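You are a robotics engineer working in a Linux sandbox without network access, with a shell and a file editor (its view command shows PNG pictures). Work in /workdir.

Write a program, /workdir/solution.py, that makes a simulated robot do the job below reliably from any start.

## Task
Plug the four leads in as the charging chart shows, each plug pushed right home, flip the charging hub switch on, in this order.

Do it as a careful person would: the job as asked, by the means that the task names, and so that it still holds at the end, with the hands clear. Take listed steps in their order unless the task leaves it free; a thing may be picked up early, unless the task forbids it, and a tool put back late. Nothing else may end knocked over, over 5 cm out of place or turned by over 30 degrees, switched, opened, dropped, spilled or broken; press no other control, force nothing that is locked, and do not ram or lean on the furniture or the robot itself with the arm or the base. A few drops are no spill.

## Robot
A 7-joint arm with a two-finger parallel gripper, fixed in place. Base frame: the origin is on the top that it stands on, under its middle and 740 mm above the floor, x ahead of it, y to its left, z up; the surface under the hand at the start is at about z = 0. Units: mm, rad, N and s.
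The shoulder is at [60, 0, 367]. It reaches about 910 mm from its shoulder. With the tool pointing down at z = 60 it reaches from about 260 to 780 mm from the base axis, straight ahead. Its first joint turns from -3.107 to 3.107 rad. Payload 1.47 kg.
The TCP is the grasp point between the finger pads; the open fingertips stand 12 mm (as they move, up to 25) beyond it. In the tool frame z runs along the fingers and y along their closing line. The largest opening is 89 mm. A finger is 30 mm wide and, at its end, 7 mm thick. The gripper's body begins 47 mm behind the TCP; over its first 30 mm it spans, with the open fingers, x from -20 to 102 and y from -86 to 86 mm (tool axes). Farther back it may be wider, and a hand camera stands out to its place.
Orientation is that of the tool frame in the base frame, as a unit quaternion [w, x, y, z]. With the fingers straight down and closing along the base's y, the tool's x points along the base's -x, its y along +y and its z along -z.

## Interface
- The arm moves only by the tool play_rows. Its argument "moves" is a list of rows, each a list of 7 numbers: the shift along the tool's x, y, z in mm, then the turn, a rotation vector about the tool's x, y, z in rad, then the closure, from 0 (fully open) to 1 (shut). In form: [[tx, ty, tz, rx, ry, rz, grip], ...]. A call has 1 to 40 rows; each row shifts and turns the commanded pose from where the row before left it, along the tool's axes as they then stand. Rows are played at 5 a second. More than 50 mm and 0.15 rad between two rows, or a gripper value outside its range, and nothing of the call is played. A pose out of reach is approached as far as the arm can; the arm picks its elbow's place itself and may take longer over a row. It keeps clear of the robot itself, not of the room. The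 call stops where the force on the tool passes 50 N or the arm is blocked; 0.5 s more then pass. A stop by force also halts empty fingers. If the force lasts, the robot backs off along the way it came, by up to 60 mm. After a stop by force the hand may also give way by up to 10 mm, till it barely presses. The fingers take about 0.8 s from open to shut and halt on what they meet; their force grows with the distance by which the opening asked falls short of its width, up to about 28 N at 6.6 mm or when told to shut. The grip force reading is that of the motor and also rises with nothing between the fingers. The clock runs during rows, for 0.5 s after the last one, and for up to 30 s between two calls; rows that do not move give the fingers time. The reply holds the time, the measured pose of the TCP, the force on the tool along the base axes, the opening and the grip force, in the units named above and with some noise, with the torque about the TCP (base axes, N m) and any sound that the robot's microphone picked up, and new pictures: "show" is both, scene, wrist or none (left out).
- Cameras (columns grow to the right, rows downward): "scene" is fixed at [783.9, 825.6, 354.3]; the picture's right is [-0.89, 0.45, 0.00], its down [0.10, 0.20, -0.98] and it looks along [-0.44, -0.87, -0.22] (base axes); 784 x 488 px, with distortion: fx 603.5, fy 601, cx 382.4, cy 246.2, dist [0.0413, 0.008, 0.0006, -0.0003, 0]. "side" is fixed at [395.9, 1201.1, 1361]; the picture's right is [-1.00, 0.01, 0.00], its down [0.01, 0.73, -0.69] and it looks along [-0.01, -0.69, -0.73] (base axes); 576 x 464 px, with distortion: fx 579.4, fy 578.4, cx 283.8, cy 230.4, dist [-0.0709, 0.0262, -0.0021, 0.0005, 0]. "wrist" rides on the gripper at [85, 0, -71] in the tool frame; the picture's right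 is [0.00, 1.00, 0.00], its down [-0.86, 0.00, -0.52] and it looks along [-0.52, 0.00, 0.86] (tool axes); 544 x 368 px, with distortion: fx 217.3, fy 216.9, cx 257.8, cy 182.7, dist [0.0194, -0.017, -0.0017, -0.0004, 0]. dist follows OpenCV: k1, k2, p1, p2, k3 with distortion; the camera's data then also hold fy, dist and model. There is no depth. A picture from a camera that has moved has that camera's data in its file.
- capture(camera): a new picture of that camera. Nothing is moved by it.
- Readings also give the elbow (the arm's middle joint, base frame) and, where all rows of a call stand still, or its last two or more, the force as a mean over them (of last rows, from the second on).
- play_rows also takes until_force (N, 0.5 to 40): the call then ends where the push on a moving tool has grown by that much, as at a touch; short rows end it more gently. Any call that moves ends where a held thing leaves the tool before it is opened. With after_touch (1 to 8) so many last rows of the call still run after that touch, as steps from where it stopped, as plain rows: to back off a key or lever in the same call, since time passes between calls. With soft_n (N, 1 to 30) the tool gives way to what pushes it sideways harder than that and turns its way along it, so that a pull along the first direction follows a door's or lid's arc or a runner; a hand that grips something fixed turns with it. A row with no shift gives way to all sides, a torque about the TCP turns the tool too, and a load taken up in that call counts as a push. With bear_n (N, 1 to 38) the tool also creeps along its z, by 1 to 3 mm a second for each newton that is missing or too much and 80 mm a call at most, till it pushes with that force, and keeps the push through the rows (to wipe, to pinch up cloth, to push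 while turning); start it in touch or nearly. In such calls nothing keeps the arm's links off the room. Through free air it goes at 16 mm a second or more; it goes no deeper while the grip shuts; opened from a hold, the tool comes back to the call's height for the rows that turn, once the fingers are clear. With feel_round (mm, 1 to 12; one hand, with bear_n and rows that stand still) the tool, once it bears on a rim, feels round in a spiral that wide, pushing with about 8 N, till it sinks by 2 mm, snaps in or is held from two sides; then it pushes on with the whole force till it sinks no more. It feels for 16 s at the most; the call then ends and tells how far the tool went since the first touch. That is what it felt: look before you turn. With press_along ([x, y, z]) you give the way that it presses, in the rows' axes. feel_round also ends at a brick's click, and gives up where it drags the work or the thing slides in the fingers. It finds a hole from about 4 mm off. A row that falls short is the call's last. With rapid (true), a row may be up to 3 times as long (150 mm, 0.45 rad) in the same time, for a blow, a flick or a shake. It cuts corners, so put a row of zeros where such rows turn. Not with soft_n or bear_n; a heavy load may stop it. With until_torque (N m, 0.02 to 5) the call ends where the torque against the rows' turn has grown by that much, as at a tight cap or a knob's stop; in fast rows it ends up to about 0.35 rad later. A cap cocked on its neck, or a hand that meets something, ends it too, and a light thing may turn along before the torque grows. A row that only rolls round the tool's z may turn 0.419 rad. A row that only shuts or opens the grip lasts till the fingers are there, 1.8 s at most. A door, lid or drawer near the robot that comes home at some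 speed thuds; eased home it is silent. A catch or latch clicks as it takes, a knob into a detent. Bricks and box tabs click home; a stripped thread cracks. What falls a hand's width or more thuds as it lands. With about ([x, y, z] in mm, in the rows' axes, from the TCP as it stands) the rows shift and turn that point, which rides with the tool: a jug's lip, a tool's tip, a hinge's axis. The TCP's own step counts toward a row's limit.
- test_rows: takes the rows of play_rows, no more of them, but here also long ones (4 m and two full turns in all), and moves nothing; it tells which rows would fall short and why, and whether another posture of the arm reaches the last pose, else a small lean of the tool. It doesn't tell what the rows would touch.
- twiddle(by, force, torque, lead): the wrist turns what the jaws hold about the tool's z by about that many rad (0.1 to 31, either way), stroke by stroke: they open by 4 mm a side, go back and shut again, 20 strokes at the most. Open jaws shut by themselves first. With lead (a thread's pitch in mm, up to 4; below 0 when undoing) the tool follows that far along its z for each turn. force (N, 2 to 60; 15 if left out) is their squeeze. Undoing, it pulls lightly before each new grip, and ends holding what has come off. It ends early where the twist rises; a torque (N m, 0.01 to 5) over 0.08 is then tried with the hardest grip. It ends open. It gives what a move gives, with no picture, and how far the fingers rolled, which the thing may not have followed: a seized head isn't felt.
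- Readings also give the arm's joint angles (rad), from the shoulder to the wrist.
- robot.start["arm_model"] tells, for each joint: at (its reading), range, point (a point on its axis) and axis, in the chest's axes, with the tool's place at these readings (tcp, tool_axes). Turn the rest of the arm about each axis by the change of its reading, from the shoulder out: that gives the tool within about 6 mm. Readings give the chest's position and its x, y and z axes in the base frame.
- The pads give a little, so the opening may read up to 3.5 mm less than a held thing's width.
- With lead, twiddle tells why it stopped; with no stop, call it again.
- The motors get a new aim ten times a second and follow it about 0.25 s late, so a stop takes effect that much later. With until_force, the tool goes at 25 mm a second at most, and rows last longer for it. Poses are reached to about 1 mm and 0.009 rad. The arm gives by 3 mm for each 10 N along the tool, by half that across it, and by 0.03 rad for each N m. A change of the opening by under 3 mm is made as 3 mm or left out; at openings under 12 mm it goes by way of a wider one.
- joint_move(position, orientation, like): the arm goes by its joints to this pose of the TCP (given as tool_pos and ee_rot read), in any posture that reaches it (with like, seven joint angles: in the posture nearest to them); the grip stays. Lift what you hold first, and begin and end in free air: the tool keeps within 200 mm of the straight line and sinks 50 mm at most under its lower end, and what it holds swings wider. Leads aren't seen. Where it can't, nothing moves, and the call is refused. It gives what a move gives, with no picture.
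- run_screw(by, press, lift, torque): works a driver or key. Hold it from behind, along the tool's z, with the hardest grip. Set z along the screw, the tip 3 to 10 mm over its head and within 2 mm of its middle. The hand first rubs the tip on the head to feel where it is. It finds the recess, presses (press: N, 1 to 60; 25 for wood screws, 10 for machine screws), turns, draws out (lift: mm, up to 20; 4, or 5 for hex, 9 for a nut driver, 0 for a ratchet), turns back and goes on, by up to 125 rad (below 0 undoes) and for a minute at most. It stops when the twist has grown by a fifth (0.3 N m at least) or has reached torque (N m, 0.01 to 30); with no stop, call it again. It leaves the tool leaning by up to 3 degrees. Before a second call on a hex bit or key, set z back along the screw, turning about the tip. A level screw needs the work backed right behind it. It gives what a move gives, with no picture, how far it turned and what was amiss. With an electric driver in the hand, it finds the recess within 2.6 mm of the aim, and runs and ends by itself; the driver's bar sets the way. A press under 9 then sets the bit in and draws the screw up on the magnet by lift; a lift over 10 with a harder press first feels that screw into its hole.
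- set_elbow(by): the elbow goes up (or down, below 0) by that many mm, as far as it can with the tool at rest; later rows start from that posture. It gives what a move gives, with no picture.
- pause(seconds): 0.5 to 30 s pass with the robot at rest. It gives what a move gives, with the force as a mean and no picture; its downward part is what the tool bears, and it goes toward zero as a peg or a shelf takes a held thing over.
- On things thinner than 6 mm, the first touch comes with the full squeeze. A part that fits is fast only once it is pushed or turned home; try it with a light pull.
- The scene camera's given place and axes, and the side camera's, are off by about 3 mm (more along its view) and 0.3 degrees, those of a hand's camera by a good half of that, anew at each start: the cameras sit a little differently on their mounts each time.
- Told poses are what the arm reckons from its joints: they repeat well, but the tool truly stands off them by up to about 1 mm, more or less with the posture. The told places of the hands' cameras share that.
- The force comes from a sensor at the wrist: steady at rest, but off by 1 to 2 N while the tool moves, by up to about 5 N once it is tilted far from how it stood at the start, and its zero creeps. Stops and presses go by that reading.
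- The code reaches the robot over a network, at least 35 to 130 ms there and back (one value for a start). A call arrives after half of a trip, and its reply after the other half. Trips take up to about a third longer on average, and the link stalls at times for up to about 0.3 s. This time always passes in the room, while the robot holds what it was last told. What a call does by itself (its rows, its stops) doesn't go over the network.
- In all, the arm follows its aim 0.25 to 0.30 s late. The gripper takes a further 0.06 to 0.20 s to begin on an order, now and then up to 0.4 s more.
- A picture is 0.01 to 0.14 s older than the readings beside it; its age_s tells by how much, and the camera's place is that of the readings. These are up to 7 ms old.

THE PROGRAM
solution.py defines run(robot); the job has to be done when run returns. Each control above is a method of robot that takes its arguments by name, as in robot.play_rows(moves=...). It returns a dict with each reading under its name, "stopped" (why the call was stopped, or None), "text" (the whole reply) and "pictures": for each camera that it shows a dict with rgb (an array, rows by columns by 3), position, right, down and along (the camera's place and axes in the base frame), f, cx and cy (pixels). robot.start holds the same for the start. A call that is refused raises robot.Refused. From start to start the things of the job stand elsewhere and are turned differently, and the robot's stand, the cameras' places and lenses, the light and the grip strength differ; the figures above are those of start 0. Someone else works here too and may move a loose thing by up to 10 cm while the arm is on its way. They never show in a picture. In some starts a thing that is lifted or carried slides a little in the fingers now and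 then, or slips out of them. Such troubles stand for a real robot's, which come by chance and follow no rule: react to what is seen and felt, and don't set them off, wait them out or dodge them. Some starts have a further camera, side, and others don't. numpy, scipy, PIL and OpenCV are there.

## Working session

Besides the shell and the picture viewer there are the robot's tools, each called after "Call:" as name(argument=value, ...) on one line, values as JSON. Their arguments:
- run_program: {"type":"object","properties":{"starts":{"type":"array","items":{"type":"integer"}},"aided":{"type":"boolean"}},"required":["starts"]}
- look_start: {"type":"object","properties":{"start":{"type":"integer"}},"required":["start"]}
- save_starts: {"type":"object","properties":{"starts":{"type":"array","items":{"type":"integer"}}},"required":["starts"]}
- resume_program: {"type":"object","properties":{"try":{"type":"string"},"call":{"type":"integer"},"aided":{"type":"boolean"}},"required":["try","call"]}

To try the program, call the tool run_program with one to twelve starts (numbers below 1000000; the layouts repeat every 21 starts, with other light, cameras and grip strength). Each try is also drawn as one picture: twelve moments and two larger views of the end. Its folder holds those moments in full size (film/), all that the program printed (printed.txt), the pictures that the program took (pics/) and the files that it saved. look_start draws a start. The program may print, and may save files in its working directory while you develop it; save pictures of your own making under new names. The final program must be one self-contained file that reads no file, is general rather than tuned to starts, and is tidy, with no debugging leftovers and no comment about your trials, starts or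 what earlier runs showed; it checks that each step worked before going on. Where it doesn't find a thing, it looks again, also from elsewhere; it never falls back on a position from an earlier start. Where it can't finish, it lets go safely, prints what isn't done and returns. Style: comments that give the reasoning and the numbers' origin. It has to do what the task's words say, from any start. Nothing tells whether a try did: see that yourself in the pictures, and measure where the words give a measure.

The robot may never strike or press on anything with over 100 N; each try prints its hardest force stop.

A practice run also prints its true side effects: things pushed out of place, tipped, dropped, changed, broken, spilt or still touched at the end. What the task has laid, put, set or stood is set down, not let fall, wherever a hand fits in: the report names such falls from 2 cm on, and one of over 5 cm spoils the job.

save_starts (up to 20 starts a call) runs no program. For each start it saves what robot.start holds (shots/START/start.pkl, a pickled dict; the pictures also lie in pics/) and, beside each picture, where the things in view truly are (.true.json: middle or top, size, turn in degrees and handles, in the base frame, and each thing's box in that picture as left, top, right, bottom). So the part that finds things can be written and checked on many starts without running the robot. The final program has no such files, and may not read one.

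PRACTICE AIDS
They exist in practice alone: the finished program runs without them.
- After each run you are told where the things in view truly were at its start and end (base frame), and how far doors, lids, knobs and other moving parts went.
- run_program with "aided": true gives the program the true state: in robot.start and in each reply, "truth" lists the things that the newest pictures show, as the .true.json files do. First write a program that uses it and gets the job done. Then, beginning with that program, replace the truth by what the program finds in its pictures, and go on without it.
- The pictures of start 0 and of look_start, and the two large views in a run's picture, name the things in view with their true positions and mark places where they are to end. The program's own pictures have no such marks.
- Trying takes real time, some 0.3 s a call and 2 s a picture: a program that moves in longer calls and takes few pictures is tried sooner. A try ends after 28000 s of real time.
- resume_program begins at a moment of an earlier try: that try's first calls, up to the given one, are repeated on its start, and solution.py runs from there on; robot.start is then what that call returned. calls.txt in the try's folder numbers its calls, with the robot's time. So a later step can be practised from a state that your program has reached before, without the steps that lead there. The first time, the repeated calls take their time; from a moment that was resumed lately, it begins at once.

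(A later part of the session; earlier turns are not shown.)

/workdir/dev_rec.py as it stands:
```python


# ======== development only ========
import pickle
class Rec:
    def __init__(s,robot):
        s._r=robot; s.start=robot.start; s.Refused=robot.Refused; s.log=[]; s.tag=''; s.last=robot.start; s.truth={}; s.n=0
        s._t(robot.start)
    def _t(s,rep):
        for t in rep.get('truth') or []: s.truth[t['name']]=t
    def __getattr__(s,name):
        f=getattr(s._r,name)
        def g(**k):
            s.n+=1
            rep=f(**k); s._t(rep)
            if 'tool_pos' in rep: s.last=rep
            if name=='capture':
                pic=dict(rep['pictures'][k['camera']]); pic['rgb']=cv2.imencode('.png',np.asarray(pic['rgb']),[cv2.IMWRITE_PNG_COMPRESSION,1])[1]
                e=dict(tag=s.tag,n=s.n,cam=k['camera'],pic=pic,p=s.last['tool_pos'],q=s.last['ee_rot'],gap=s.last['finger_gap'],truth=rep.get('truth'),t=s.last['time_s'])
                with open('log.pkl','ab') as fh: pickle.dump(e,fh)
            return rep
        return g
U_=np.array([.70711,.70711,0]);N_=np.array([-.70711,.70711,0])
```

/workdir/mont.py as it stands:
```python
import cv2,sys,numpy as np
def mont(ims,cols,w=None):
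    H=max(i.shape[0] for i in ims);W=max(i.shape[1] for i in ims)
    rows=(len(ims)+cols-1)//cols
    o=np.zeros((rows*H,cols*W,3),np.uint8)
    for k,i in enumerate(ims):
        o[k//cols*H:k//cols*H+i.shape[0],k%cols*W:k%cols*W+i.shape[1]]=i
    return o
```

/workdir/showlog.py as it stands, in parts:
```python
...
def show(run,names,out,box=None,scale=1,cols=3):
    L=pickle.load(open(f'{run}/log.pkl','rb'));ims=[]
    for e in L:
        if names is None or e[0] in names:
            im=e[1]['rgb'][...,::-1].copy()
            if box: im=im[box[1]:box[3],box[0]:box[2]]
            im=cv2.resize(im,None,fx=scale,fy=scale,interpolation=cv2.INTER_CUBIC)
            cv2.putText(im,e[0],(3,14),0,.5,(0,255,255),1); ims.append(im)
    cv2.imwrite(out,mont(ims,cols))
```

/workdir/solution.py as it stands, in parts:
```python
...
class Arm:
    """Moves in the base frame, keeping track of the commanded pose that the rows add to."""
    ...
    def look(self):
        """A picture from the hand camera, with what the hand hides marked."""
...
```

Call:
run_program(starts=[4,5,11,13,14,1,6,19], aided=true)

```text
start 4: the program ran to its end; ended at 24 s after 44 calls; force stops 0; side effects: none; picture: runs/006_start4/film.png
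truly, at the start (base frame, mm): teal lead middle [682.0, 324.0, 2.0]; teal wide plug middle [558.0, 303.0, 5.0], turned 100.0 degrees; teal round plug middle [566.0, 260.0, 6.0], turned 100.0 degrees; orange lead middle [221.0, 166.0, 2.0]; orange wide plug middle [342.0, 213.0, 5.0], turned -79.0 degrees; orange narrow plug middle [350.0, 169.0, 5.0], turned -79.0 degrees; purple lead middle [553.0, 423.0, 2.0]; purple wide plug middle [451.0, 342.0, 5.0], turned 138.0 degrees; purple round plug middle [484.0, 313.0, 6.0], turned 138.0 degrees; red lead middle [307.0, 27.0, 2.0]; red wide plug middle [409.0, 109.0, 5.0], turned -61.0 degrees; red narrow plug middle [429.0, 70.0, 5.0], turned -61.0 degrees; charging hub switch middle [557.0, 65.0, 56.0], turned to -0.0 degrees (shut 0.0, open 20.0)
truly, at the end (base frame, mm): teal lead middle [682.0, 324.0, 2.0]; teal wide plug middle [558.0, 303.0, 5.0], turned 100.0 degrees; teal round plug middle [566.0, 260.0, 6.0], turned 100.0 degrees; orange lead middle [221.0, 166.0, 2.0]; orange wide plug middle [342.0, 213.0, 5.0], turned -79.0 degrees; orange narrow plug middle [350.0, 169.0, 5.0], turned -79.0 degrees; purple lead middle [553.0, 423.0, 2.0]; purple wide plug middle [451.0, 342.0, 5.0], turned 138.0 degrees; purple round plug middle [484.0, 313.0, 6.0], turned 138.0 degrees; red lead middle [307.0, 27.0, 2.0]; red wide plug middle [409.0, 109.0, 5.0], turned -61.0 degrees; red narrow plug middle [429.0, 70.0, 5.0], turned -61.0 degrees; charging hub switch middle [557.0, 65.0, 56.0], turned to -0.0 degrees (shut 0.0, open 20.0); charging chart middle [704.0, -42.0, 133.0], turned -136.0 degrees
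truly, parts that move: charging hub switch turns from 0 (shut) to 20 (open) degrees: -0 at the start, -0 to -0 on the way, -0 at the end
8428 -0.52337022 -1.03993546  2.19372907 -0.27335167  1.33403264
 -1.94091965]
time_s: 1.8
tool_pos: [430.0, 60.0, 349.9]
ee_rot: [-0.092, 0.379, 0.92, 0.039]
force: [-0.4, -0.1, 0.2]
wrist_torque: [0.02, -0.05, -0.01]
finger_gap: 88.8
grip_force: 0.1
joint angles: [1.265, -0.503, -1.023, 2.196, -0.251, 1.326, -1.965]
elbow: [68.3, -125.0, 637.0]
chest position: [-0.0, 0.0, 366.9]
chest axes: [[1.0, -0.0001, 0.0], [0.0001, 1.0, 0.0], [0.0, 0.0, 1.0]]
chart True [ 0.2 -0.7 -0.3] [ 1.274  0.415 -1.124  1.974 -0.147  0.689 -2.009] -0.39 4.0
s0 True [-0.5  0.5  0. ] [ 0.981  0.354 -0.731  1.958  0.583  1.173 -2.396] -0.24 6.4
no reach sL would fall short: row 1 (row 1: the arm is stretched; short by 20.0 mm and 0.0 rad; no clear posture reaches the last pose from here; it does with the tool turned by [0.349, -0.349, -0.157] rad about the base axes)
no reach dL would fall short: row 1 (row 1: the arm is stretched; short by 25.0 mm and 0.052 rad; no clear posture reaches the last pose from here; it does with the tool turned by [0.349, -0.349, 0.175] rad about the base axes)
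no reach dL2 would fall short: row 1 (row 1: the arm is stretched; short by 31.0 mm and 0.07 rad; no clear posture reaches the last pose from here; it does with the tool turned by [0.332, -0.332, 0.227] rad about the base axes)
h1 True [ 0.2 -1.8  0.1] [ 1.377  0.791 -0.833  2.22   0.337  0.319 -1.946] -0.57 9.2
h2 True [0.5 0.1 0. ] [ 0.815  0.595 -0.572  1.991  0.487  0.693 -2.419] -0.31 11.0
h3 True [-0.1 -0.8 -0.1] [ 1.093  0.485 -0.689  2.155  0.372  0.602 -2.194] -0.3 12.2
sR True [ 0.1 -0.6 -0.2] [ 0.833 -0.464 -0.874  2.712 -0.157  0.956 -2.203] 0.37 14.6
dR True [-0.5 -0.   0. ] [ 0.346 -0.194 -0.426  2.971 -1.168  0.295 -1.318] 0.08 16.5
dR2 True [ 0.8 -1.1  0.6] [ 0.215  0.176 -0.447  2.758 -1.925  0.087 -0.653] -0.08 17.7
-275 every row is in reach
-165 every row is in reach
h3b True [ 0.1 -0.5 -0.3] [ 0.29   0.377  0.112  2.166 -0.251  0.578 -1.758] 0.04 23.1
285 0 every row is in reach
395 0 would fall short: row 1, 2, 3 (row 1: the arm is stretched; short by 85.0 mm and 0.035 rad; no clear posture reaches the last pose from here)
395 0.2 would fall short: row 1, 2, 3 (row 1: the arm is stretched; short by 41.0 mm and 0.035 rad; no clear posture reaches the last pose from here)
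395 0.4 would fall short: row 2, 3 (row 2: the arm is stretched; short by 8.0 mm and 0.0 rad; no clear posture reaches the last pose from here)
395 0.6 every row is in reach
395 0.7 every row is in reach

start 5: the program ran to its end; ended at 28 s after 45 calls; force stops 0; side effects: none; picture: runs/006_start5/film.png
truly, at the start (base frame, mm): teal lead middle [535.0, 504.0, 2.0]; teal wide plug middle [489.0, 385.0, 5.0], turned 165.0 degrees; teal round plug middle [530.0, 372.0, 6.0], turned 169.0 degrees; orange lead middle [335.0, 253.0, 7.0]; orange wide plug middle [449.0, 320.0, 5.0], turned -82.0 degrees; orange narrow plug middle [454.0, 276.0, 5.0], turned -82.0 degrees; purple lead middle [457.0, 522.0, 2.0]; purple wide plug middle [366.0, 429.0, 5.0], turned 135.0 degrees; purple round plug middle [396.0, 410.0, 6.0], turned 148.0 degrees; red lead middle [277.0, 182.0, 2.0]; red wide plug middle [357.0, 285.0, 5.0], turned -47.0 degrees; red narrow plug middle [386.0, 252.0, 5.0], turned -47.0 degrees; charging hub switch middle [487.0, 136.0, 56.0], turned to -0.0 degrees (shut 0.0, open 20.0); charging chart middle [723.0, 130.0, 133.0], turned -136.0 degrees
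truly, at the end (base frame, mm): teal lead middle [535.0, 504.0, 2.0]; teal wide plug middle [489.0, 385.0, 5.0], turned 165.0 degrees; teal round plug middle [530.0, 372.0, 6.0], turned 169.0 degrees; orange lead middle [335.0, 253.0, 7.0]; orange wide plug middle [449.0, 320.0, 5.0], turned -82.0 degrees; orange narrow plug middle [454.0, 276.0, 5.0], turned -82.0 degrees; purple lead middle [457.0, 522.0, 2.0]; purple wide plug middle [366.0, 429.0, 5.0], turned 135.0 degrees; purple round plug middle [396.0, 410.0, 6.0], turned 148.0 degrees; red lead middle [277.0, 182.0, 2.0]; red wide plug middle [357.0, 285.0, 5.0], turned -47.0 degrees; red narrow plug middle [386.0, 252.0, 5.0], turned -47.0 degrees; charging hub switch middle [487.0, 136.0, 56.0], turned to -0.0 degrees (shut 0.0, open 20.0); charging chart middle [723.0, 130.0, 133.0], turned -136.0 degrees
truly, parts that move: charging hub switch turns from 0 (shut) to 20 (open) degrees: -0 at the start, -0 to -0 on the way, -0 at the end
[ 6.540e-01  3.100e-02  1.010e-01  1.981e+00 -2.000e-03  1.127e+00
 -2.384e+00] 0.0035036461760960935
[ 1.29267719 -0.52320539 -1.04036543  2.19337876 -0.27329205  1.33391644
 -1.94091425]
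time_s: 2.2
tool_pos: [430.1, 59.7, 349.9]
ee_rot: [-0.094, 0.38, 0.919, 0.039]
force: [0.3, -0.1, 0.2]
wrist_torque: [0.01, 0.04, 0.0]
finger_gap: 88.8
grip_force: 0.2
joint angles: [1.267, -0.499, -1.026, 2.192, -0.248, 1.33, -1.967]
elbow: [67.9, -125.0, 636.9]
chest position: [-0.1, -0.0, 367.0]
chest axes: [[1.0, -0.0001, 0.0], [0.0001, 1.0, 0.0], [0.0, 0.0, 1.0]]
chart True [ 0.2 -0.1  0.5] [ 1.314  0.133 -0.892  2.086 -0.56   0.859 -1.569] -0.11 4.4
s0 True [ 0.3  0.6 -0.2] [ 1.185  0.213 -0.703  2.121  0.553  1.037 -2.197] -0.14 6.7
sL True [0.1 0.7 0.1] [ 0.752  1.159 -0.48   0.651  0.724  1.497 -1.925] -0.44 9.7
no reach dL would fall short: row 1 (row 1: the arm is stretched; short by 41.0 mm and 0.244 rad; no clear posture reaches the last pose from here; it does with the tool turned by [0.506, 0.017, 0.122] rad about the base axes)
no reach dL2 would fall short: row 1 (row 1: the arm is stretched; short by 60.0 mm and 0.297 rad; no clear posture reaches the last pose from here; it does with the tool turned by [0.489, 0.035, 0.157] rad about the base axes)
h1 True [1.3 0.3 1. ] [ 1.707  0.831 -0.927  2.251  0.459  0.429 -1.836] -0.64 12.6
h2 True [-0.6 -0.3 -1.2] [ 1.155  0.534 -0.707  2.155  0.585  0.649 -2.325] -0.34 15.0
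h3 True [ 0.4 -0.9 -0.6] [ 1.47   0.471 -0.848  2.255  0.44   0.595 -2.044] -0.35 16.3
sR True [ 0.4 -0.1 -1.3] [ 1.045 -0.826 -0.895  2.918 -0.408  0.986 -1.721] 0.67 18.5
dR True [ 0.2 -0.3 -1.2] [ 0.775 -0.41  -0.452  3.114 -1.075  0.515 -1.033] 0.18 20.4
dR2 True [-0.1  0.  -0.2] [ 0.595  0.014 -0.51   2.979 -1.777  0.225 -0.51 ] -0.01 21.8
-275 every row is in reach
-165 every row is in reach
h3b True [ 0.4 -1.2 -0.3] [ 0.717  0.311 -0.115  2.267 -0.117  0.553 -1.648] -0.04 27.5
285 0 every row is in reach
395 0 would fall short: row 1, 2, 3 (row 1: the arm is stretched; short by 71.0 mm and 0.017 rad; no clear posture reaches the last pose from here)
395 0.2 would fall short: row 1, 2, 3 (row 1: the arm is stretched; short by 24.0 mm and 0.017 rad; no clear posture reaches the last pose from here)
395 0.4 every row is in reach
395 0.6 every row is in reach
395 0.7 every row is in reach

start 11: the program ran to its end; ended at 26 s after 45 calls; force stops 0; side effects: none; picture: runs/006_start11/film.png
truly, at the start (base frame, mm): teal lead middle [601.0, 337.0, 2.0]; teal wide plug middle [495.0, 262.0, 5.0], turned 135.0 degrees; teal round plug middle [526.0, 230.0, 6.0], turned 135.0 degrees; orange lead middle [439.0, 52.0, 21.0]; orange wide plug middle [458.0, 174.0, 5.0], turned -12.0 degrees; orange narrow plug middle [500.0, 163.0, 5.0], turned -12.0 degrees; purple lead middle [495.0, 306.0, 2.0]; purple wide plug middle [383.0, 249.0, 5.0], turned 117.0 degrees; purple round plug middle [403.0, 210.0, 6.0], turned 117.0 degrees; red lead middle [289.0, 61.0, 2.0]; red wide plug middle [403.0, 123.0, 5.0], turned -71.0 degrees; red narrow plug middle [416.0, 81.0, 5.0], turned -71.0 degrees; charging hub switch middle [487.0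, -6.0, 56.0], turned to -0.0 degrees (shut 0.0, open 20.0)
truly, at the end (base frame, mm): teal lead middle [601.0, 337.0, 2.0]; teal wide plug middle [495.0, 262.0, 5.0], turned 135.0 degrees; teal round plug middle [526.0, 230.0, 6.0], turned 135.0 degrees; orange lead middle [439.0, 52.0, 21.0]; orange wide plug middle [458.0, 174.0, 5.0], turned -12.0 degrees; orange narrow plug middle [500.0, 163.0, 5.0], turned -12.0 degrees; purple lead middle [495.0, 306.0, 2.0]; purple wide plug middle [383.0, 249.0, 5.0], turned 117.0 degrees; purple round plug middle [403.0, 210.0, 6.0], turned 117.0 degrees; red lead middle [289.0, 61.0, 2.0]; red wide plug middle [403.0, 123.0, 5.0], turned -71.0 degrees; red narrow plug middle [416.0, 81.0, 5.0], turned -71.0 degrees; charging hub switch middle [487.0, -6.0, 56.0], turned to -0.0 degrees (shut 0.0, open 20.0); charging chart middle [628.0, -129.0, 133.0], turned -136.0 degrees
truly, parts that move: charging hub switch turns from 0 (shut) to 20 (open) degrees: -0 at the start, -0 to -0 on the way, -0 at the end
[ 1.014 -0.157  0.101  2.197  0.019  1.101 -2.033] -0.018516368069060193
[ 1.29094048 -0.5236658  -1.03924123  2.19441002 -0.27338137  1.33375701
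 -1.94115929]
time_s: 2.1
tool_pos: [430.3, 59.8, 349.7]
ee_rot: [-0.094, 0.381, 0.919, 0.04]
force: [0.2, 0.5, -0.4]
wrist_torque: [-0.06, 0.04, 0.03]
finger_gap: 88.9
grip_force: 0.1
joint angles: [1.264, -0.501, -1.025, 2.196, -0.248, 1.326, -1.965]
elbow: [67.2, -124.8, 636.9]
chest position: [0.1, -0.0, 367.1]
chest axes: [[1.0, -0.0001, 0.0], [0.0001, 1.0, 0.0], [0.0, 0.0, 1.0]]
chart True [-0.3 -0.2  0.9] [ 1.124 -0.096 -0.97   2.258 -0.794  0.757 -1.667] 0.09 4.1
s0 True [-0.  -0.4 -0.6] [ 1.382  0.028 -1.173  2.306  0.363  1.045 -2.37 ] -0.03 6.2
sL True [ 0.  -0.7 -1.3] [ 0.909  0.88  -0.777  1.311  0.845  1.398 -2.328] -0.58 8.4
dL True [-0.1 -0.3 -0.4] [ 1.225  1.204 -0.976  1.358  0.689  0.923 -2.068] -0.89 10.3
dL2 True [ 0.2 -0.3 -0.3] [ 1.182  1.326 -0.962  1.314  0.667  0.815 -2.025] -0.94 11.6
h1 True [ 0.2 -0.2  0.2] [ 1.627  0.796 -0.951  2.51   0.935  0.208 -2.445] -0.65 14.7
h2 True [-0.4  0.4  0.1] [ 1.187  0.572 -1.002  2.297  0.81   0.682 -2.775] -0.47 17.1
h3 True [-0.7 -0.6 -0. ] [ 1.604  0.487 -1.215  2.477  0.721  0.564 -2.543] -0.45 18.3
sR True [-0.2  0.5  0.5] [ 2.239  0.654 -2.515  2.857  0.503  1.196 -3.061] -0.41 20.4
no reach dR would fall short: row 1 (row 1: the arm would meet the robot's body; short by 37.0 mm and 0.262 rad; another posture of the arm reaches the last pose)
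no reach dR2 would fall short: row 1 (row 1: the arm would meet the robot's body; short by 59.0 mm and 0.244 rad; another posture of the arm reaches the last pose)
-275 would fall short: row 1, 2, 3 (row 1: joint 4, 7 at its end (1 is at the shoulder); short by 62.0 mm and 0.209 rad; another posture of the arm reaches the last pose)
-165 would fall short: row 2 (row 2: joint 4 at its end (1 is at the shoulder); short by 43.0 mm and 0.0 rad; another posture of the arm reaches the last pose)
h3b True [-0.1 -0.  -0.2] [ 1.457  0.349 -1.082  2.492  0.466  0.49  -2.361] -0.31 25.2
285 0 every row is in reach
395 0 every row is in reach
395 0.2 every row is in reach
395 0.4 every row is in reach
395 0.6 every row is in reach
395 0.7 every row is in reach

start 13: the program ran to its end; ended at 31 s after 47 calls; force stops 0; side effects: none; picture: runs/006_start13/film.png
truly, at the start (base frame, mm): teal lead middle [621.0, 177.0, 3.0]; teal wide plug middle [537.0, 79.0, 5.0], turned 150.0 degrees; teal round plug middle [574.0, 55.0, 6.0], turned 150.0 degrees; orange lead middle [322.0, -24.0, 2.0]; orange wide plug middle [351.0, 103.0, 5.0], turned -22.0 degrees; orange narrow plug middle [391.0, 86.0, 5.0], turned -22.0 degrees; purple lead middle [569.0, 239.0, 3.0]; purple wide plug middle [439.0, 226.0, 5.0], turned 104.0 degrees; purple round plug middle [452.0, 181.0, 6.0], turned 103.0 degrees; red lead middle [402.0, -141.0, 21.0]; red wide plug middle [419.0, -22.0, 5.0], turned -21.0 degrees; red narrow plug middle [460.0, -39.0, 5.0], turned -21.0 degrees; charging hub switch middle [557.0, -76.0, 56.0], turned to -0.0 degrees (shut 0.0, open 20.0)
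truly, at the end (base frame, mm): teal lead middle [621.0, 177.0, 3.0]; teal wide plug middle [537.0, 79.0, 5.0], turned 150.0 degrees; teal round plug middle [574.0, 55.0, 6.0], turned 150.0 degrees; orange lead middle [322.0, -24.0, 2.0]; orange wide plug middle [351.0, 103.0, 5.0], turned -22.0 degrees; orange narrow plug middle [391.0, 86.0, 5.0], turned -22.0 degrees; purple lead middle [569.0, 239.0, 3.0]; purple wide plug middle [439.0, 226.0, 5.0], turned 104.0 degrees; purple round plug middle [452.0, 181.0, 6.0], turned 103.0 degrees; red lead middle [402.0, -141.0, 21.0]; red wide plug middle [419.0, -22.0, 5.0], turned -21.0 degrees; red narrow plug middle [460.0, -39.0, 5.0], turned -21.0 degrees; charging hub switch middle [557.0, -76.0, 56.0], turned to -0.0 degrees (shut 0.0, open 20.0); charging chart middle [781.0, -114.0, 133.0], turned -135.0 degrees
truly, parts that move: charging hub switch turns from 0 (shut) to 20 (open) degrees: -0 at the start, -0 to -0 on the way, -0 at the end
1992 -1.04061337  2.19322863 -0.2732047   1.33380961
 -1.94097006]
time_s: 2.1
tool_pos: [429.7, 59.4, 349.4]
ee_rot: [-0.093, 0.381, 0.919, 0.038]
force: [0.4, 0.9, 0.3]
wrist_torque: [-0.16, 0.09, 0.03]
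finger_gap: 88.9
grip_force: 0.1
joint angles: [1.264, -0.501, -1.023, 2.196, -0.251, 1.328, -1.96]
elbow: [67.9, -124.9, 636.7]
chest position: [-0.2, -0.1, 367.0]
chest axes: [[1.0, -0.0001, 0.0], [0.0001, 1.0, 0.0], [0.0, 0.0, 1.0]]
chart True [0.3 1.1 1.4] [ 1.105  0.354 -1.204  2.08  -0.086  0.524 -2.299] -0.35 4.3
s0 True [ 1.   0.8 -0.2] [ 0.845  0.312 -0.871  2.033  0.503  1.225 -2.641] -0.25 6.5
sL True [ 0.3  0.3 -0.2] [ 0.564  1.002 -0.586  0.972  0.73   1.497 -2.332] -0.49 8.7
dL True [ 1.6 -1.   0.4] [ 0.941  1.197 -0.836  1.199  0.546  0.89  -2.11 ] -0.76 11.5
dL2 True [ 1.  -1.   1.1] [ 0.908  1.346 -0.873  1.124  0.565  0.808 -2.08 ] -0.86 12.7
h1 True [0.5 0.2 0.5] [ 1.171  0.737 -0.805  2.391  0.742  0.098 -2.546] -0.52 15.9
h2 True [0.1 1.1 0.3] [ 0.735  0.621 -0.763  2.056  0.653  0.721 -2.806] -0.41 18.2
h3 True [ 0.4 -0.1  0.5] [ 1.028  0.456 -0.885  2.297  0.532  0.548 -2.608] -0.35 20.4
sR True [ 0.2 -0.1 -0.4] [ 0.731 -0.476 -1.168  2.581 -0.347  1.07  -2.478] 0.46 22.6
dR True [ 0.2 -0.4  0.4] [ 0.237 -0.086 -0.925  2.876 -1.377  0.096 -1.691] 0.07 24.4
dR2 True [ 0.7  0.1 -0.4] [-0.515  0.293 -0.169  2.543 -2.346 -0.014 -0.682] -0.05 26.0
-275 every row is in reach
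-165 every row is in reach
h3b True [-0.   0.1 -0.1] [ 0.85   1.019 -1.161  1.751 -2.121 -1.028  0.14 ] -0.9 30.5
285 0 would fall short: row 1, 2, 3 (row 1: the arm is stretched; short by 70.0 mm and 0.035 rad; another posture of the arm reaches the last pose)
395 0 would fall short: row 1, 2, 3 (row 1: the arm is stretched; short by 182.0 mm and 0.07 rad; no clear posture reaches the last pose from here; it does with the tool turned by [0.367, -0.367, 0.105] rad about the base axes)
395 0.2 would fall short: row 1, 2, 3 (row 1: the arm is stretched; short by 149.0 mm and 0.105 rad; another posture of the arm reaches the last pose)
395 0.4 would fall short: row 1, 2, 3 (row 1: the arm is stretched; short by 100.0 mm and 0.122 rad; another posture of the arm reaches the last pose)
395 0.6 would fall short: row 1, 2, 3 (row 1: the arm is stretched; short by 21.0 mm and 0.035 rad; another posture of the arm reaches the last pose)
395 0.7 would fall short: row 3 (row 3: the arm is stretched; short by 13.0 mm and 0.0 rad; another posture of the arm reaches the last pose)

start 14: the program ran to its end; ended at 34 s after 47 calls; force stops 0; side effects: none; picture: runs/006_start14/film.png
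truly, at the start (base frame, mm): teal lead middle [639.0, 141.0, 3.0]; teal wide plug middle [518.0, 104.0, 5.0], turned 111.0 degrees; teal round plug middle [534.0, 63.0, 6.0], turned 111.0 degrees; orange lead middle [214.0, -67.0, 2.0]; orange wide plug middle [278.0, 47.0, 5.0], turned -39.0 degrees; orange narrow plug middle [311.0, 18.0, 5.0], turned -39.0 degrees; purple lead middle [540.0, 150.0, 2.0]; purple wide plug middle [411.0, 127.0, 5.0], turned 110.0 degrees; purple round plug middle [426.0, 86.0, 6.0], turned 110.0 degrees; red lead middle [389.0, -134.0, 2.0]; red wide plug middle [434.0, -20.0, 5.0], turned -18.0 degrees; red narrow plug middle [476.0, -35.0, 5.0], turned -18.0 degrees; charging hub switch middle [522.0, -112.0, 56.0], turned to -0.0 degrees (shut 0.0, open 20.0); brush head box middle [320.0, -617.0, 55.0], turned -147.0 degrees
truly, at the end (base frame, mm): teal lead middle [639.0, 141.0, 3.0]; teal wide plug middle [518.0, 104.0, 5.0], turned 111.0 degrees; teal round plug middle [534.0, 63.0, 6.0], turned 111.0 degrees; orange lead middle [214.0, -67.0, 2.0]; orange wide plug middle [278.0, 47.0, 5.0], turned -39.0 degrees; orange narrow plug middle [311.0, 18.0, 5.0], turned -39.0 degrees; purple lead middle [540.0, 150.0, 2.0]; purple wide plug middle [411.0, 127.0, 5.0], turned 110.0 degrees; purple round plug middle [426.0, 86.0, 6.0], turned 110.0 degrees; red lead middle [389.0, -134.0, 2.0]; red wide plug middle [434.0, -20.0, 5.0], turned -18.0 degrees; red narrow plug middle [476.0, -35.0, 5.0], turned -18.0 degrees; charging hub switch middle [522.0, -112.0, 56.0], turned to -0.0 degrees (shut 0.0, open 20.0); charging chart middle [683.0, -196.0, 133.0], turned -137.0 degrees
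truly, parts that move: charging hub switch turns from 0 (shut) to 20 (open) degrees: -0 at the start, -0 to -0 on the way, -0 at the end
[-0.953 -0.349  0.079  2.328  0.028  1.162  2.251] -0.034277650220634094
[ 1.29073222 -0.52363648 -1.03834793  2.19468236 -0.2730792   1.33392664
 -1.94060111]
time_s: 5.6
tool_pos: [429.8, 60.0, 349.9]
ee_rot: [-0.094, 0.381, 0.919, 0.038]
force: [0.3, 0.1, -0.6]
wrist_torque: [-0.02, 0.04, 0.02]
finger_gap: 88.7
grip_force: 0.0
joint angles: [1.264, -0.497, -1.025, 2.194, -0.246, 1.328, -1.965]
elbow: [68.2, -124.0, 638.1]
chest position: [0.2, -0.1, 367.0]
chest axes: [[1.0, 0.0, 0.0], [0.0, 1.0, 0.0], [0.0, 0.0, 1.0]]
chart True [0.5 0.3 0.7] [ 1.19   0.15  -1.335  2.211 -0.412  0.485 -2.136] -0.15 7.8
s0 True [0.9 0.8 1.1] [ 0.991  0.195 -1.068  2.176  0.422  1.182 -2.672] -0.18 10.1
sL True [0.2 0.  0.1] [ 0.703  0.855 -0.726  1.314  0.775  1.419 -2.477] -0.53 12.3
dL True [ 0.8 -0.2  0. ] [ 1.084  1.124 -0.923  1.491  0.668  0.794 -2.246] -0.81 14.6
dL2 True [ 0.3 -0.4 -0.4] [ 1.033  1.25  -0.895  1.449  0.665  0.658 -2.211] -0.85 15.9
h1 True [ 0.3 -0.5  0.3] [ 1.077  0.632 -0.721  2.527  0.831 -0.045 -2.698] -0.42 18.3
h2 True [-0.1 -0.4 -0.6] [ 0.674  0.515 -0.744  2.199  0.599  0.635 -2.862] -0.34 20.0
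h3 True [-0.3 -0.6  0.3] [ 1.033  0.337 -0.941  2.449  0.433  0.466 -2.615] -0.27 21.3
sR True [0.9 0.  1.4] [ 0.583 -0.555 -1.154  2.602 -0.443  1.14  -2.532] 0.53 24.4
dR True [ 0.5  0.4 -0.1] [ 0.141 -0.11  -1.058  2.894 -1.527  0.054 -1.766] 0.1 27.1
dR2 True [ 0.3 -0.6  0.1] [-0.899  0.288  0.044  2.545 -2.506 -0.012 -0.707] 0.01 28.9
-275 every row is in reach
-165 every row is in reach
h3b True [ 0.2 -0.3  0.5] [ 0.841  0.892 -1.155  1.95  -2.15  -0.92  -0.005] -0.79 33.7
285 0 would fall short: row 1, 2, 3 (row 1: the arm is stretched; short by 17.0 mm and 0.0 rad; another posture of the arm reaches the last pose)
395 0 would fall short: row 1, 2, 3 (row 1: the arm is stretched; short by 131.0 mm and 0.052 rad; another posture of the arm reaches the last pose)
395 0.2 would fall short: row 1, 2, 3 (row 1: the arm is stretched; short by 88.0 mm and 0.07 rad; another posture of the arm reaches the last pose)
395 0.4 would fall short: row 1, 2, 3 (row 1: the arm is stretched; short by 22.0 mm and 0.017 rad; another posture of the arm reaches the last pose)
395 0.6 every row is in reach
395 0.7 every row is in reach

start 1: the program ran to its end; ended at 33 s after 47 calls; force stops 0; side effects: none; picture: runs/006_start1/film.png
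truly, at the start (base frame, mm): teal lead middle [715.0, 208.0, 2.0]; teal wide plug middle [594.0, 178.0, 5.0], turned 102.0 degrees; teal round plug middle [603.0, 135.0, 6.0], turned 102.0 degrees; orange lead middle [298.0, 31.0, 2.0]; orange wide plug middle [375.0, 136.0, 5.0], turned -46.0 degrees; orange narrow plug middle [405.0, 103.0, 5.0], turned -46.0 degrees; purple lead middle [618.0, 318.0, 2.0]; purple wide plug middle [520.0, 232.0, 5.0], turned 141.0 degrees; purple round plug middle [553.0, 204.0, 6.0], turned 141.0 degrees; red lead middle [384.0, -110.0, 2.0]; red wide plug middle [455.0, -1.0, 5.0], turned -43.0 degrees; red narrow plug middle [486.0, -32.0, 5.0], turned -43.0 degrees; charging hub switch middle [557.0, -76.0, 56.0], turned to -0.0 degrees (shut 0.0, open 20.0); brush head box middle [355.0, -581.0, 55.0], turned -147.0 degrees; charging chart middle [725.0, -148.0, 133.0], turned -135.0 degrees
truly, at the end (base frame, mm): teal lead middle [715.0, 208.0, 2.0]; teal wide plug middle [594.0, 178.0, 5.0], turned 102.0 degrees; teal round plug middle [603.0, 135.0, 6.0], turned 102.0 degrees; orange lead middle [298.0, 31.0, 2.0]; orange wide plug middle [375.0, 136.0, 5.0], turned -46.0 degrees; orange narrow plug middle [405.0, 103.0, 5.0], turned -46.0 degrees; purple lead middle [618.0, 318.0, 2.0]; purple wide plug middle [520.0, 232.0, 5.0], turned 141.0 degrees; purple round plug middle [553.0, 204.0, 6.0], turned 141.0 degrees; red lead middle [384.0, -110.0, 2.0]; red wide plug middle [455.0, -1.0, 5.0], turned -43.0 degrees; red narrow plug middle [486.0, -32.0, 5.0], turned -43.0 degrees; charging hub switch middle [557.0, -76.0, 56.0], turned to -0.0 degrees (shut 0.0, open 20.0); charging chart middle [725.0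, -148.0, 133.0], turned -135.0 degrees
truly, parts that move: charging hub switch turns from 0 (shut) to 20 (open) degrees: -0 at the start, -0 to -0 on the way, -0 at the end
59553 -1.03937341  2.19445918 -0.27331558  1.33343274
 -1.94054958]
time_s: 5.8
tool_pos: [429.8, 60.1, 349.9]
ee_rot: [-0.094, 0.379, 0.92, 0.039]
force: [0.4, 0.1, 0.6]
wrist_torque: [-0.04, 0.05, 0.0]
finger_gap: 88.9
grip_force: 0.1
joint angles: [1.271, -0.501, -1.028, 2.192, -0.25, 1.33, -1.965]
elbow: [67.9, -125.1, 636.9]
chest position: [0.1, -0.1, 367.1]
chest axes: [[1.0, 0.0, 0.0], [0.0, 1.0, 0.0], [0.0, 0.0, 1.0]]
chart True [-0.1 -0.6  1.1] [ 1.107  0.358 -1.21   2.082 -0.082  0.524 -2.304] -0.35 8.1
s0 True [ 0.6 -0.   0.2] [ 0.859  0.309 -0.885  2.037  0.503  1.222 -2.637] -0.25 10.3
sL True [ 0.8 -1.5 -0.7] [ 0.571  1.    -0.602  0.984  0.742  1.494 -2.339] -0.5 12.6
dL True [ 1.7 -1.2  2.3] [ 0.937  1.201 -0.841  1.189  0.553  0.908 -2.114] -0.77 14.5
dL2 True [ 0.4 -0.5 -0. ] [ 0.895  1.332 -0.841  1.127  0.522  0.798 -2.065] -0.82 15.8
h1 True [-1.2  0.1 -0.4] [ 1.171  0.737 -0.801  2.393  0.759  0.099 -2.557] -0.52 18.4
h2 True [-0.8  0.2 -0.2] [ 0.717  0.611 -0.745  2.065  0.644  0.707 -2.798] -0.4 20.1
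h3 True [-0.1  1.1 -0.4] [ 1.044  0.466 -0.895  2.297  0.541  0.552 -2.609] -0.36 21.7
sR True [-0.3  0.4 -0.6] [ 0.738 -0.483 -1.175  2.581 -0.354  1.073 -2.468] 0.47 24.0
dR True [ 0.5 -0.  -0.1] [ 0.253 -0.08  -0.935  2.873 -1.4    0.098 -1.663] 0.06 25.9
dR2 True [ 1.  -0.8  0. ] [-0.531  0.293 -0.159  2.541 -2.34  -0.014 -0.689] -0.05 27.5
-275 every row is in reach
-165 every row is in reach
h3b True [-0.2  0.2 -0.1] [ 0.843  1.004 -1.143  1.752 -2.138 -1.012  0.147] -0.88 32.3
285 0 would fall short: row 1, 2, 3 (row 1: the arm is stretched; short by 69.0 mm and 0.035 rad; another posture of the arm reaches the last pose)
395 0 would fall short: row 1, 2, 3 (row 1: the arm is stretched; short by 182.0 mm and 0.07 rad; no clear posture reaches the last pose from here; it does with the tool turned by [0.367, -0.367, 0.105] rad about the base axes)
395 0.2 would fall short: row 1, 2, 3 (row 1: the arm is stretched; short by 149.0 mm and 0.105 rad; another posture of the arm reaches the last pose)
395 0.4 would fall short: row 1, 2, 3 (row 1: the arm is stretched; short by 100.0 mm and 0.122 rad; another posture of the arm reaches the last pose)
395 0.6 would fall short: row 1, 2, 3 (row 1: the arm is stretched; short by 21.0 mm and 0.035 rad; another posture of the arm reaches the last pose)
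395 0.7 would fall short: row 3 (row 3: the arm is stretched; short by 12.0 mm and 0.0 rad; another posture of the arm reaches the last pose)

start 6: the program ran to its end; ended at 26 s after 46 calls; force stops 0; side effects: none; picture: runs/006_start6/film.png
truly, at the start (base frame, mm): teal lead middle [753.0, 218.0, 2.0]; teal wide plug middle [646.0, 157.0, 5.0], turned 116.0 degrees; teal round plug middle [665.0, 117.0, 6.0], turned 116.0 degrees; orange lead middle [350.0, 146.0, 2.0]; orange wide plug middle [453.0, 226.0, 5.0], turned -62.0 degrees; orange narrow plug middle [473.0, 186.0, 5.0], turned -62.0 degrees; purple lead middle [586.0, 244.0, 2.0]; purple wide plug middle [513.0, 137.0, 5.0], turned 155.0 degrees; purple round plug middle [552.0, 118.0, 6.0], turned 155.0 degrees; red lead middle [311.0, -79.0, 2.0]; red wide plug middle [431.0, -30.0, 5.0], turned -77.0 degrees; red narrow plug middle [440.0, -73.0, 5.0], turned -77.0 degrees; charging hub switch middle [593.0, -41.0, 56.0], turned to -0.0 degrees (shut 0.0, open 20.0)
truly, at the end (base frame, mm): teal lead middle [753.0, 218.0, 2.0]; teal wide plug middle [646.0, 157.0, 5.0], turned 116.0 degrees; teal round plug middle [665.0, 117.0, 6.0], turned 116.0 degrees; orange lead middle [350.0, 146.0, 2.0]; orange wide plug middle [453.0, 226.0, 5.0], turned -62.0 degrees; orange narrow plug middle [473.0, 186.0, 5.0], turned -62.0 degrees; purple lead middle [586.0, 244.0, 2.0]; purple wide plug middle [513.0, 137.0, 5.0], turned 155.0 degrees; purple round plug middle [552.0, 118.0, 6.0], turned 155.0 degrees; red lead middle [311.0, -79.0, 2.0]; red wide plug middle [431.0, -30.0, 5.0], turned -77.0 degrees; red narrow plug middle [440.0, -73.0, 5.0], turned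 -77.0 degrees; charging hub switch middle [593.0, -41.0, 56.0], turned to -0.0 degrees (shut 0.0, open 20.0); charging chart middle [842.0, -47.0, 133.0], turned -137.0 degrees
truly, parts that move: charging hub switch turns from 0 (shut) to 20 (open) degrees: -0 at the start, -0 to -0 on the way, -0 at the end
[ 0.595  0.061  0.126  1.97  -0.009  1.11  -2.417] 0.008612008689157897
[ 1.29223547 -0.52321304 -1.03997371  2.19403659 -0.2733102   1.33365391
 -1.94078823]
time_s: 2.1
tool_pos: [429.8, 59.8, 349.0]
ee_rot: [-0.092, 0.38, 0.92, 0.039]
force: [-0.4, -0.3, 0.3]
wrist_torque: [0.02, -0.07, -0.01]
finger_gap: 88.9
grip_force: 0.1
joint angles: [1.265, -0.504, -1.026, 2.197, -0.253, 1.325, -1.963]
elbow: [68.0, -126.0, 637.0]
chest position: [-0.0, -0.1, 367.1]
chest axes: [[1.0, -0.0001, 0.0], [0.0001, 1.0, 0.0], [0.0, 0.0, 1.0]]
chart True [-0.5 -0.6  0.9] [ 1.052  0.529 -1.141  1.92   0.12   0.604 -2.374] -0.5 4.2
s0 True [-0.2 -0.   0.6] [ 0.789  0.428 -0.789  1.876  0.571  1.276 -2.606] -0.31 6.5
no reach sL would fall short: row 1 (row 1: the arm is stretched; short by 16.0 mm and 0.0 rad; no clear posture reaches the last pose from here; it does with the tool turned by [0.175, -0.175, -0.07] rad about the base axes)
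dL True [0.2 0.1 0. ] [ 0.714  1.396 -0.756  0.641  0.443  1.126 -1.962] -0.74 9.0
dL2 True [-1.8 -0.8  0.2] [ 0.602  1.564 -0.728  0.421  0.328  1.094 -1.871] -0.73 10.2
h1 True [ 0.5  0.3 -0.1] [ 1.316  0.967 -0.949  2.192  1.011  0.34  -2.66 ] -0.76 12.9
h2 True [-0.   0.4 -0.3] [ 0.869  0.826 -0.918  1.878  0.857  0.888 -2.84 ] -0.62 14.5
h3 True [ 0.4 -0.1  0.5] [ 1.19   0.728 -1.051  2.108  0.838  0.745 -2.731] -0.62 15.6
sR True [0.2 1.3 0.6] [ 1.695  0.286 -2.012  2.508  0.428  1.084 -2.988] -0.27 17.8
dR True [-0.5 -0.2  0. ] [ 1.517  0.183 -1.655  2.939  0.22  -0.012 -2.695] -0.18 19.6
dR2 True [ 0.3 -0.3  0.1] [ 0.246  0.326 -0.595  2.85  -0.157 -0.253 -2.499] -0.19 20.9
-275 every row is in reach
-165 every row is in reach
h3b True [-0.4 -0.1 -0.1] [ 0.536  0.408 -0.358  2.161  0.101  0.545 -2.227] -0.14 25.2
285 0 every row is in reach
395 0 would fall short: row 1, 2, 3 (row 1: the arm is stretched; short by 67.0 mm and 0.017 rad; no clear posture reaches the last pose from here)
395 0.2 would fall short: row 1, 2, 3 (row 1: the arm is stretched; short by 19.0 mm and 0.017 rad; no clear posture reaches the last pose from here)
395 0.4 every row is in reach
395 0.6 every row is in reach
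395 0.7 every row is in reach

start 19: the program ran to its end; ended at 26 s after 45 calls; force stops 0; side effects: none; picture: runs/006_start19/film.png
truly, at the start (base frame, mm): teal lead middle [672.0, 309.0, 2.0]; teal wide plug middle [560.0, 241.0, 5.0], turned 131.0 degrees; teal round plug middle [589.0, 208.0, 6.0], turned 131.0 degrees; orange lead middle [394.0, 52.0, 2.0]; orange wide plug middle [420.0, 180.0, 5.0], turned -21.0 degrees; orange narrow plug middle [460.0, 163.0, 5.0], turned -21.0 degrees; purple lead middle [366.0, 384.0, 2.0]; purple wide plug middle [310.0, 266.0, 5.0], turned 164.0 degrees; purple round plug middle [352.0, 254.0, 6.0], turned 164.0 degrees; red lead middle [273.0, -70.0, 2.0]; red wide plug middle [287.0, 60.0, 5.0], turned -16.0 degrees; red narrow plug middle [329.0, 47.0, 5.0], turned -16.0 degrees; charging hub switch middle [487.0, -6.0, 56.0], turned to -0.0 degrees (shut 0.0, open 20.0); charging chart middle [663.0, -104.0, 133.0], turned -136.0 degrees
truly, at the end (base frame, mm): teal lead middle [672.0, 309.0, 2.0]; teal wide plug middle [560.0, 241.0, 5.0], turned 131.0 degrees; teal round plug middle [589.0, 208.0, 6.0], turned 131.0 degrees; orange lead middle [394.0, 52.0, 2.0]; orange wide plug middle [420.0, 180.0, 5.0], turned -21.0 degrees; orange narrow plug middle [460.0, 163.0, 5.0], turned -21.0 degrees; purple lead middle [366.0, 384.0, 2.0]; purple wide plug middle [310.0, 266.0, 5.0], turned 164.0 degrees; purple round plug middle [352.0, 254.0, 6.0], turned 164.0 degrees; red lead middle [273.0, -70.0, 2.0]; red wide plug middle [287.0, 60.0, 5.0], turned -16.0 degrees; red narrow plug middle [329.0, 47.0, 5.0], turned -16.0 degrees; charging hub switch middle [487.0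, -6.0, 56.0], turned to -0.0 degrees (shut 0.0, open 20.0); charging chart middle [663.0, -104.0, 133.0], turned -136.0 degrees
truly, parts that move: charging hub switch turns from 0 (shut) to 20 (open) degrees: -0 at the start, -0 to -0 on the way, -0 at the end
[ 1.274 -1.031 -0.977  2.335 -0.792  1.564 -2.508] 1.119012384125476
[ 1.29130442 -0.52329487 -1.03924841  2.19336113 -0.27308826  1.33447629
 -1.94134941]
time_s: 1.5
tool_pos: [430.0, 60.4, 350.2]
ee_rot: [-0.092, 0.382, 0.919, 0.037]
force: [0.0, 0.3, -0.1]
wrist_torque: [-0.02, 0.01, 0.01]
finger_gap: 88.8
grip_force: 0.1
joint angles: [1.264, -0.497, -1.021, 2.194, -0.25, 1.328, -1.958]
elbow: [68.1, -124.1, 638.0]
chest position: [0.1, 0.1, 366.8]
chest axes: [[1.0, 0.0001, 0.0], [-0.0001, 1.0, 0.0], [0.0, 0.0, 1.0]]
chart True [ 0.3 -0.7  0. ] [ 1.124 -0.096 -0.974  2.262 -0.796  0.747 -1.67 ] 0.09 3.6
s0 True [ 0.5 -0.  -0.2] [ 1.401  0.042 -1.197  2.299  0.384  1.058 -2.389] -0.04 5.9
sL True [-0.1  1.  -0.1] [ 0.915  0.883 -0.789  1.311  0.862  1.403 -2.334] -0.59 8.2
dL True [-0.4 -0.1  0.3] [ 1.223  1.194 -0.967  1.367  0.681  0.915 -2.066] -0.87 10.4
dL2 True [-0.6  0.9  0.2] [ 1.189  1.333 -0.976  1.314  0.691  0.826 -2.033] -0.95 11.7
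h1 True [-0.7 -0.3 -0. ] [ 1.635  0.803 -0.956  2.508  0.969  0.215 -2.47 ] -0.66 14.2
h2 True [-0.4 -0.3  0.1] [ 1.194  0.583 -1.014  2.293  0.822  0.693 -2.786] -0.49 15.8
h3 True [-0. -0. -0.] [ 1.606  0.497 -1.216  2.471  0.731  0.572 -2.553] -0.46 17.4
sR True [-0.3  0.2  0. ] [ 2.241  0.653 -2.52   2.859  0.503  1.192 -3.063] -0.41 19.8
no reach dR would fall short: row 1 (row 1: the arm would meet the robot's body; short by 37.0 mm and 0.262 rad; another posture of the arm reaches the last pose)
no reach dR2 would fall short: row 1 (row 1: the arm would meet the robot's body; short by 59.0 mm and 0.244 rad; another posture of the arm reaches the last pose)
-275 would fall short: row 1, 2, 3 (row 1: joint 4, 7 at its end (1 is at the shoulder); short by 62.0 mm and 0.209 rad; another posture of the arm reaches the last pose)
-165 would fall short: row 2 (row 2: joint 4 at its end (1 is at the shoulder); short by 43.0 mm and 0.0 rad; another posture of the arm reaches the last pose)
h3b True [-0.3  0.3 -0.3] [ 1.464  0.354 -1.087  2.494  0.478  0.492 -2.374] -0.31 25.4
285 0 every row is in reach
395 0 every row is in reach
395 0.2 every row is in reach
395 0.4 every row is in reach
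395 0.6 every row is in reach
395 0.7 every row is in reach
```

```bash
cd /workdir
cat > dl.py <<'E'
import pickle,glob,sys,cv2,numpy as np
from mont import mont
src=''.join(open(f).read() for f in sorted(glob.glob('/workdir/src/*.py')))
exec(compile(src,'core','exec'),globals())
U_=np.array([.70711,.70711,0]);N_=np.array([-.70711,.70711,0])
def load(run):
    L=[]
    with open(f'{run}/log.pkl','rb') as fh:
        while True:
            try: e=pickle.load(fh)
            except EOFError: break
            if 'pic' in e: e['pic']['rgb']=cv2.imdecode(e['pic']['rgb'],1)
            L.append(e)
    return L
def pose(e):
    w,x,y,z=e['q']; return np.array(e['p'],float),Rotation.from_quat([x,y,z,w]).as_matrix()
def mkview(e,shift=np.zeros(3)):
    class R:
        def capture(s,camera): return {'pictures':{'wrist':e['pic']}}
    a=Arm.__new__(Arm); a.robot=R(); a.place,a.axes=pose(e); a.gap=e['gap']; a.camera_shift=shift; a.white=None
    return a.look()
def tr(e,name):
    for t in e['truth'] or []:
        if t['name']==name: return t
def lab(im,t):
    im=np.ascontiguousarray(np.clip(im,0,255).astype(np.uint8)); cv2.putText(im,str(t),(3,14),0,.5,(255,255,0),1); return im
def save(ims,cols,f='v/a.png'): cv2.imwrite('/workdir/'+f,mont(ims,cols)[...,::-1])
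E
python3 -c "
from dl import *
ims=[]
for s,tags in ((11,('over','chart','h1')),(13,('s0','h2','dR')),(1,('dL','h3','sR'))):
    for e in load(f'runs/006_start{s}'):
        if e['tag'] in tags:
            v=mkview(e); im=v.rgb.copy(); c,_=cv2.findContours((v.free<.5).astype(np.uint8),cv2.RETR_LIST,cv2.CHAIN_APPROX_NONE); cv2.drawContours(im,c,-1,(0,255,0),1); ims.append(lab(im,(s,e['tag'])))
save(ims,3)"
```

```text
(no output)
```

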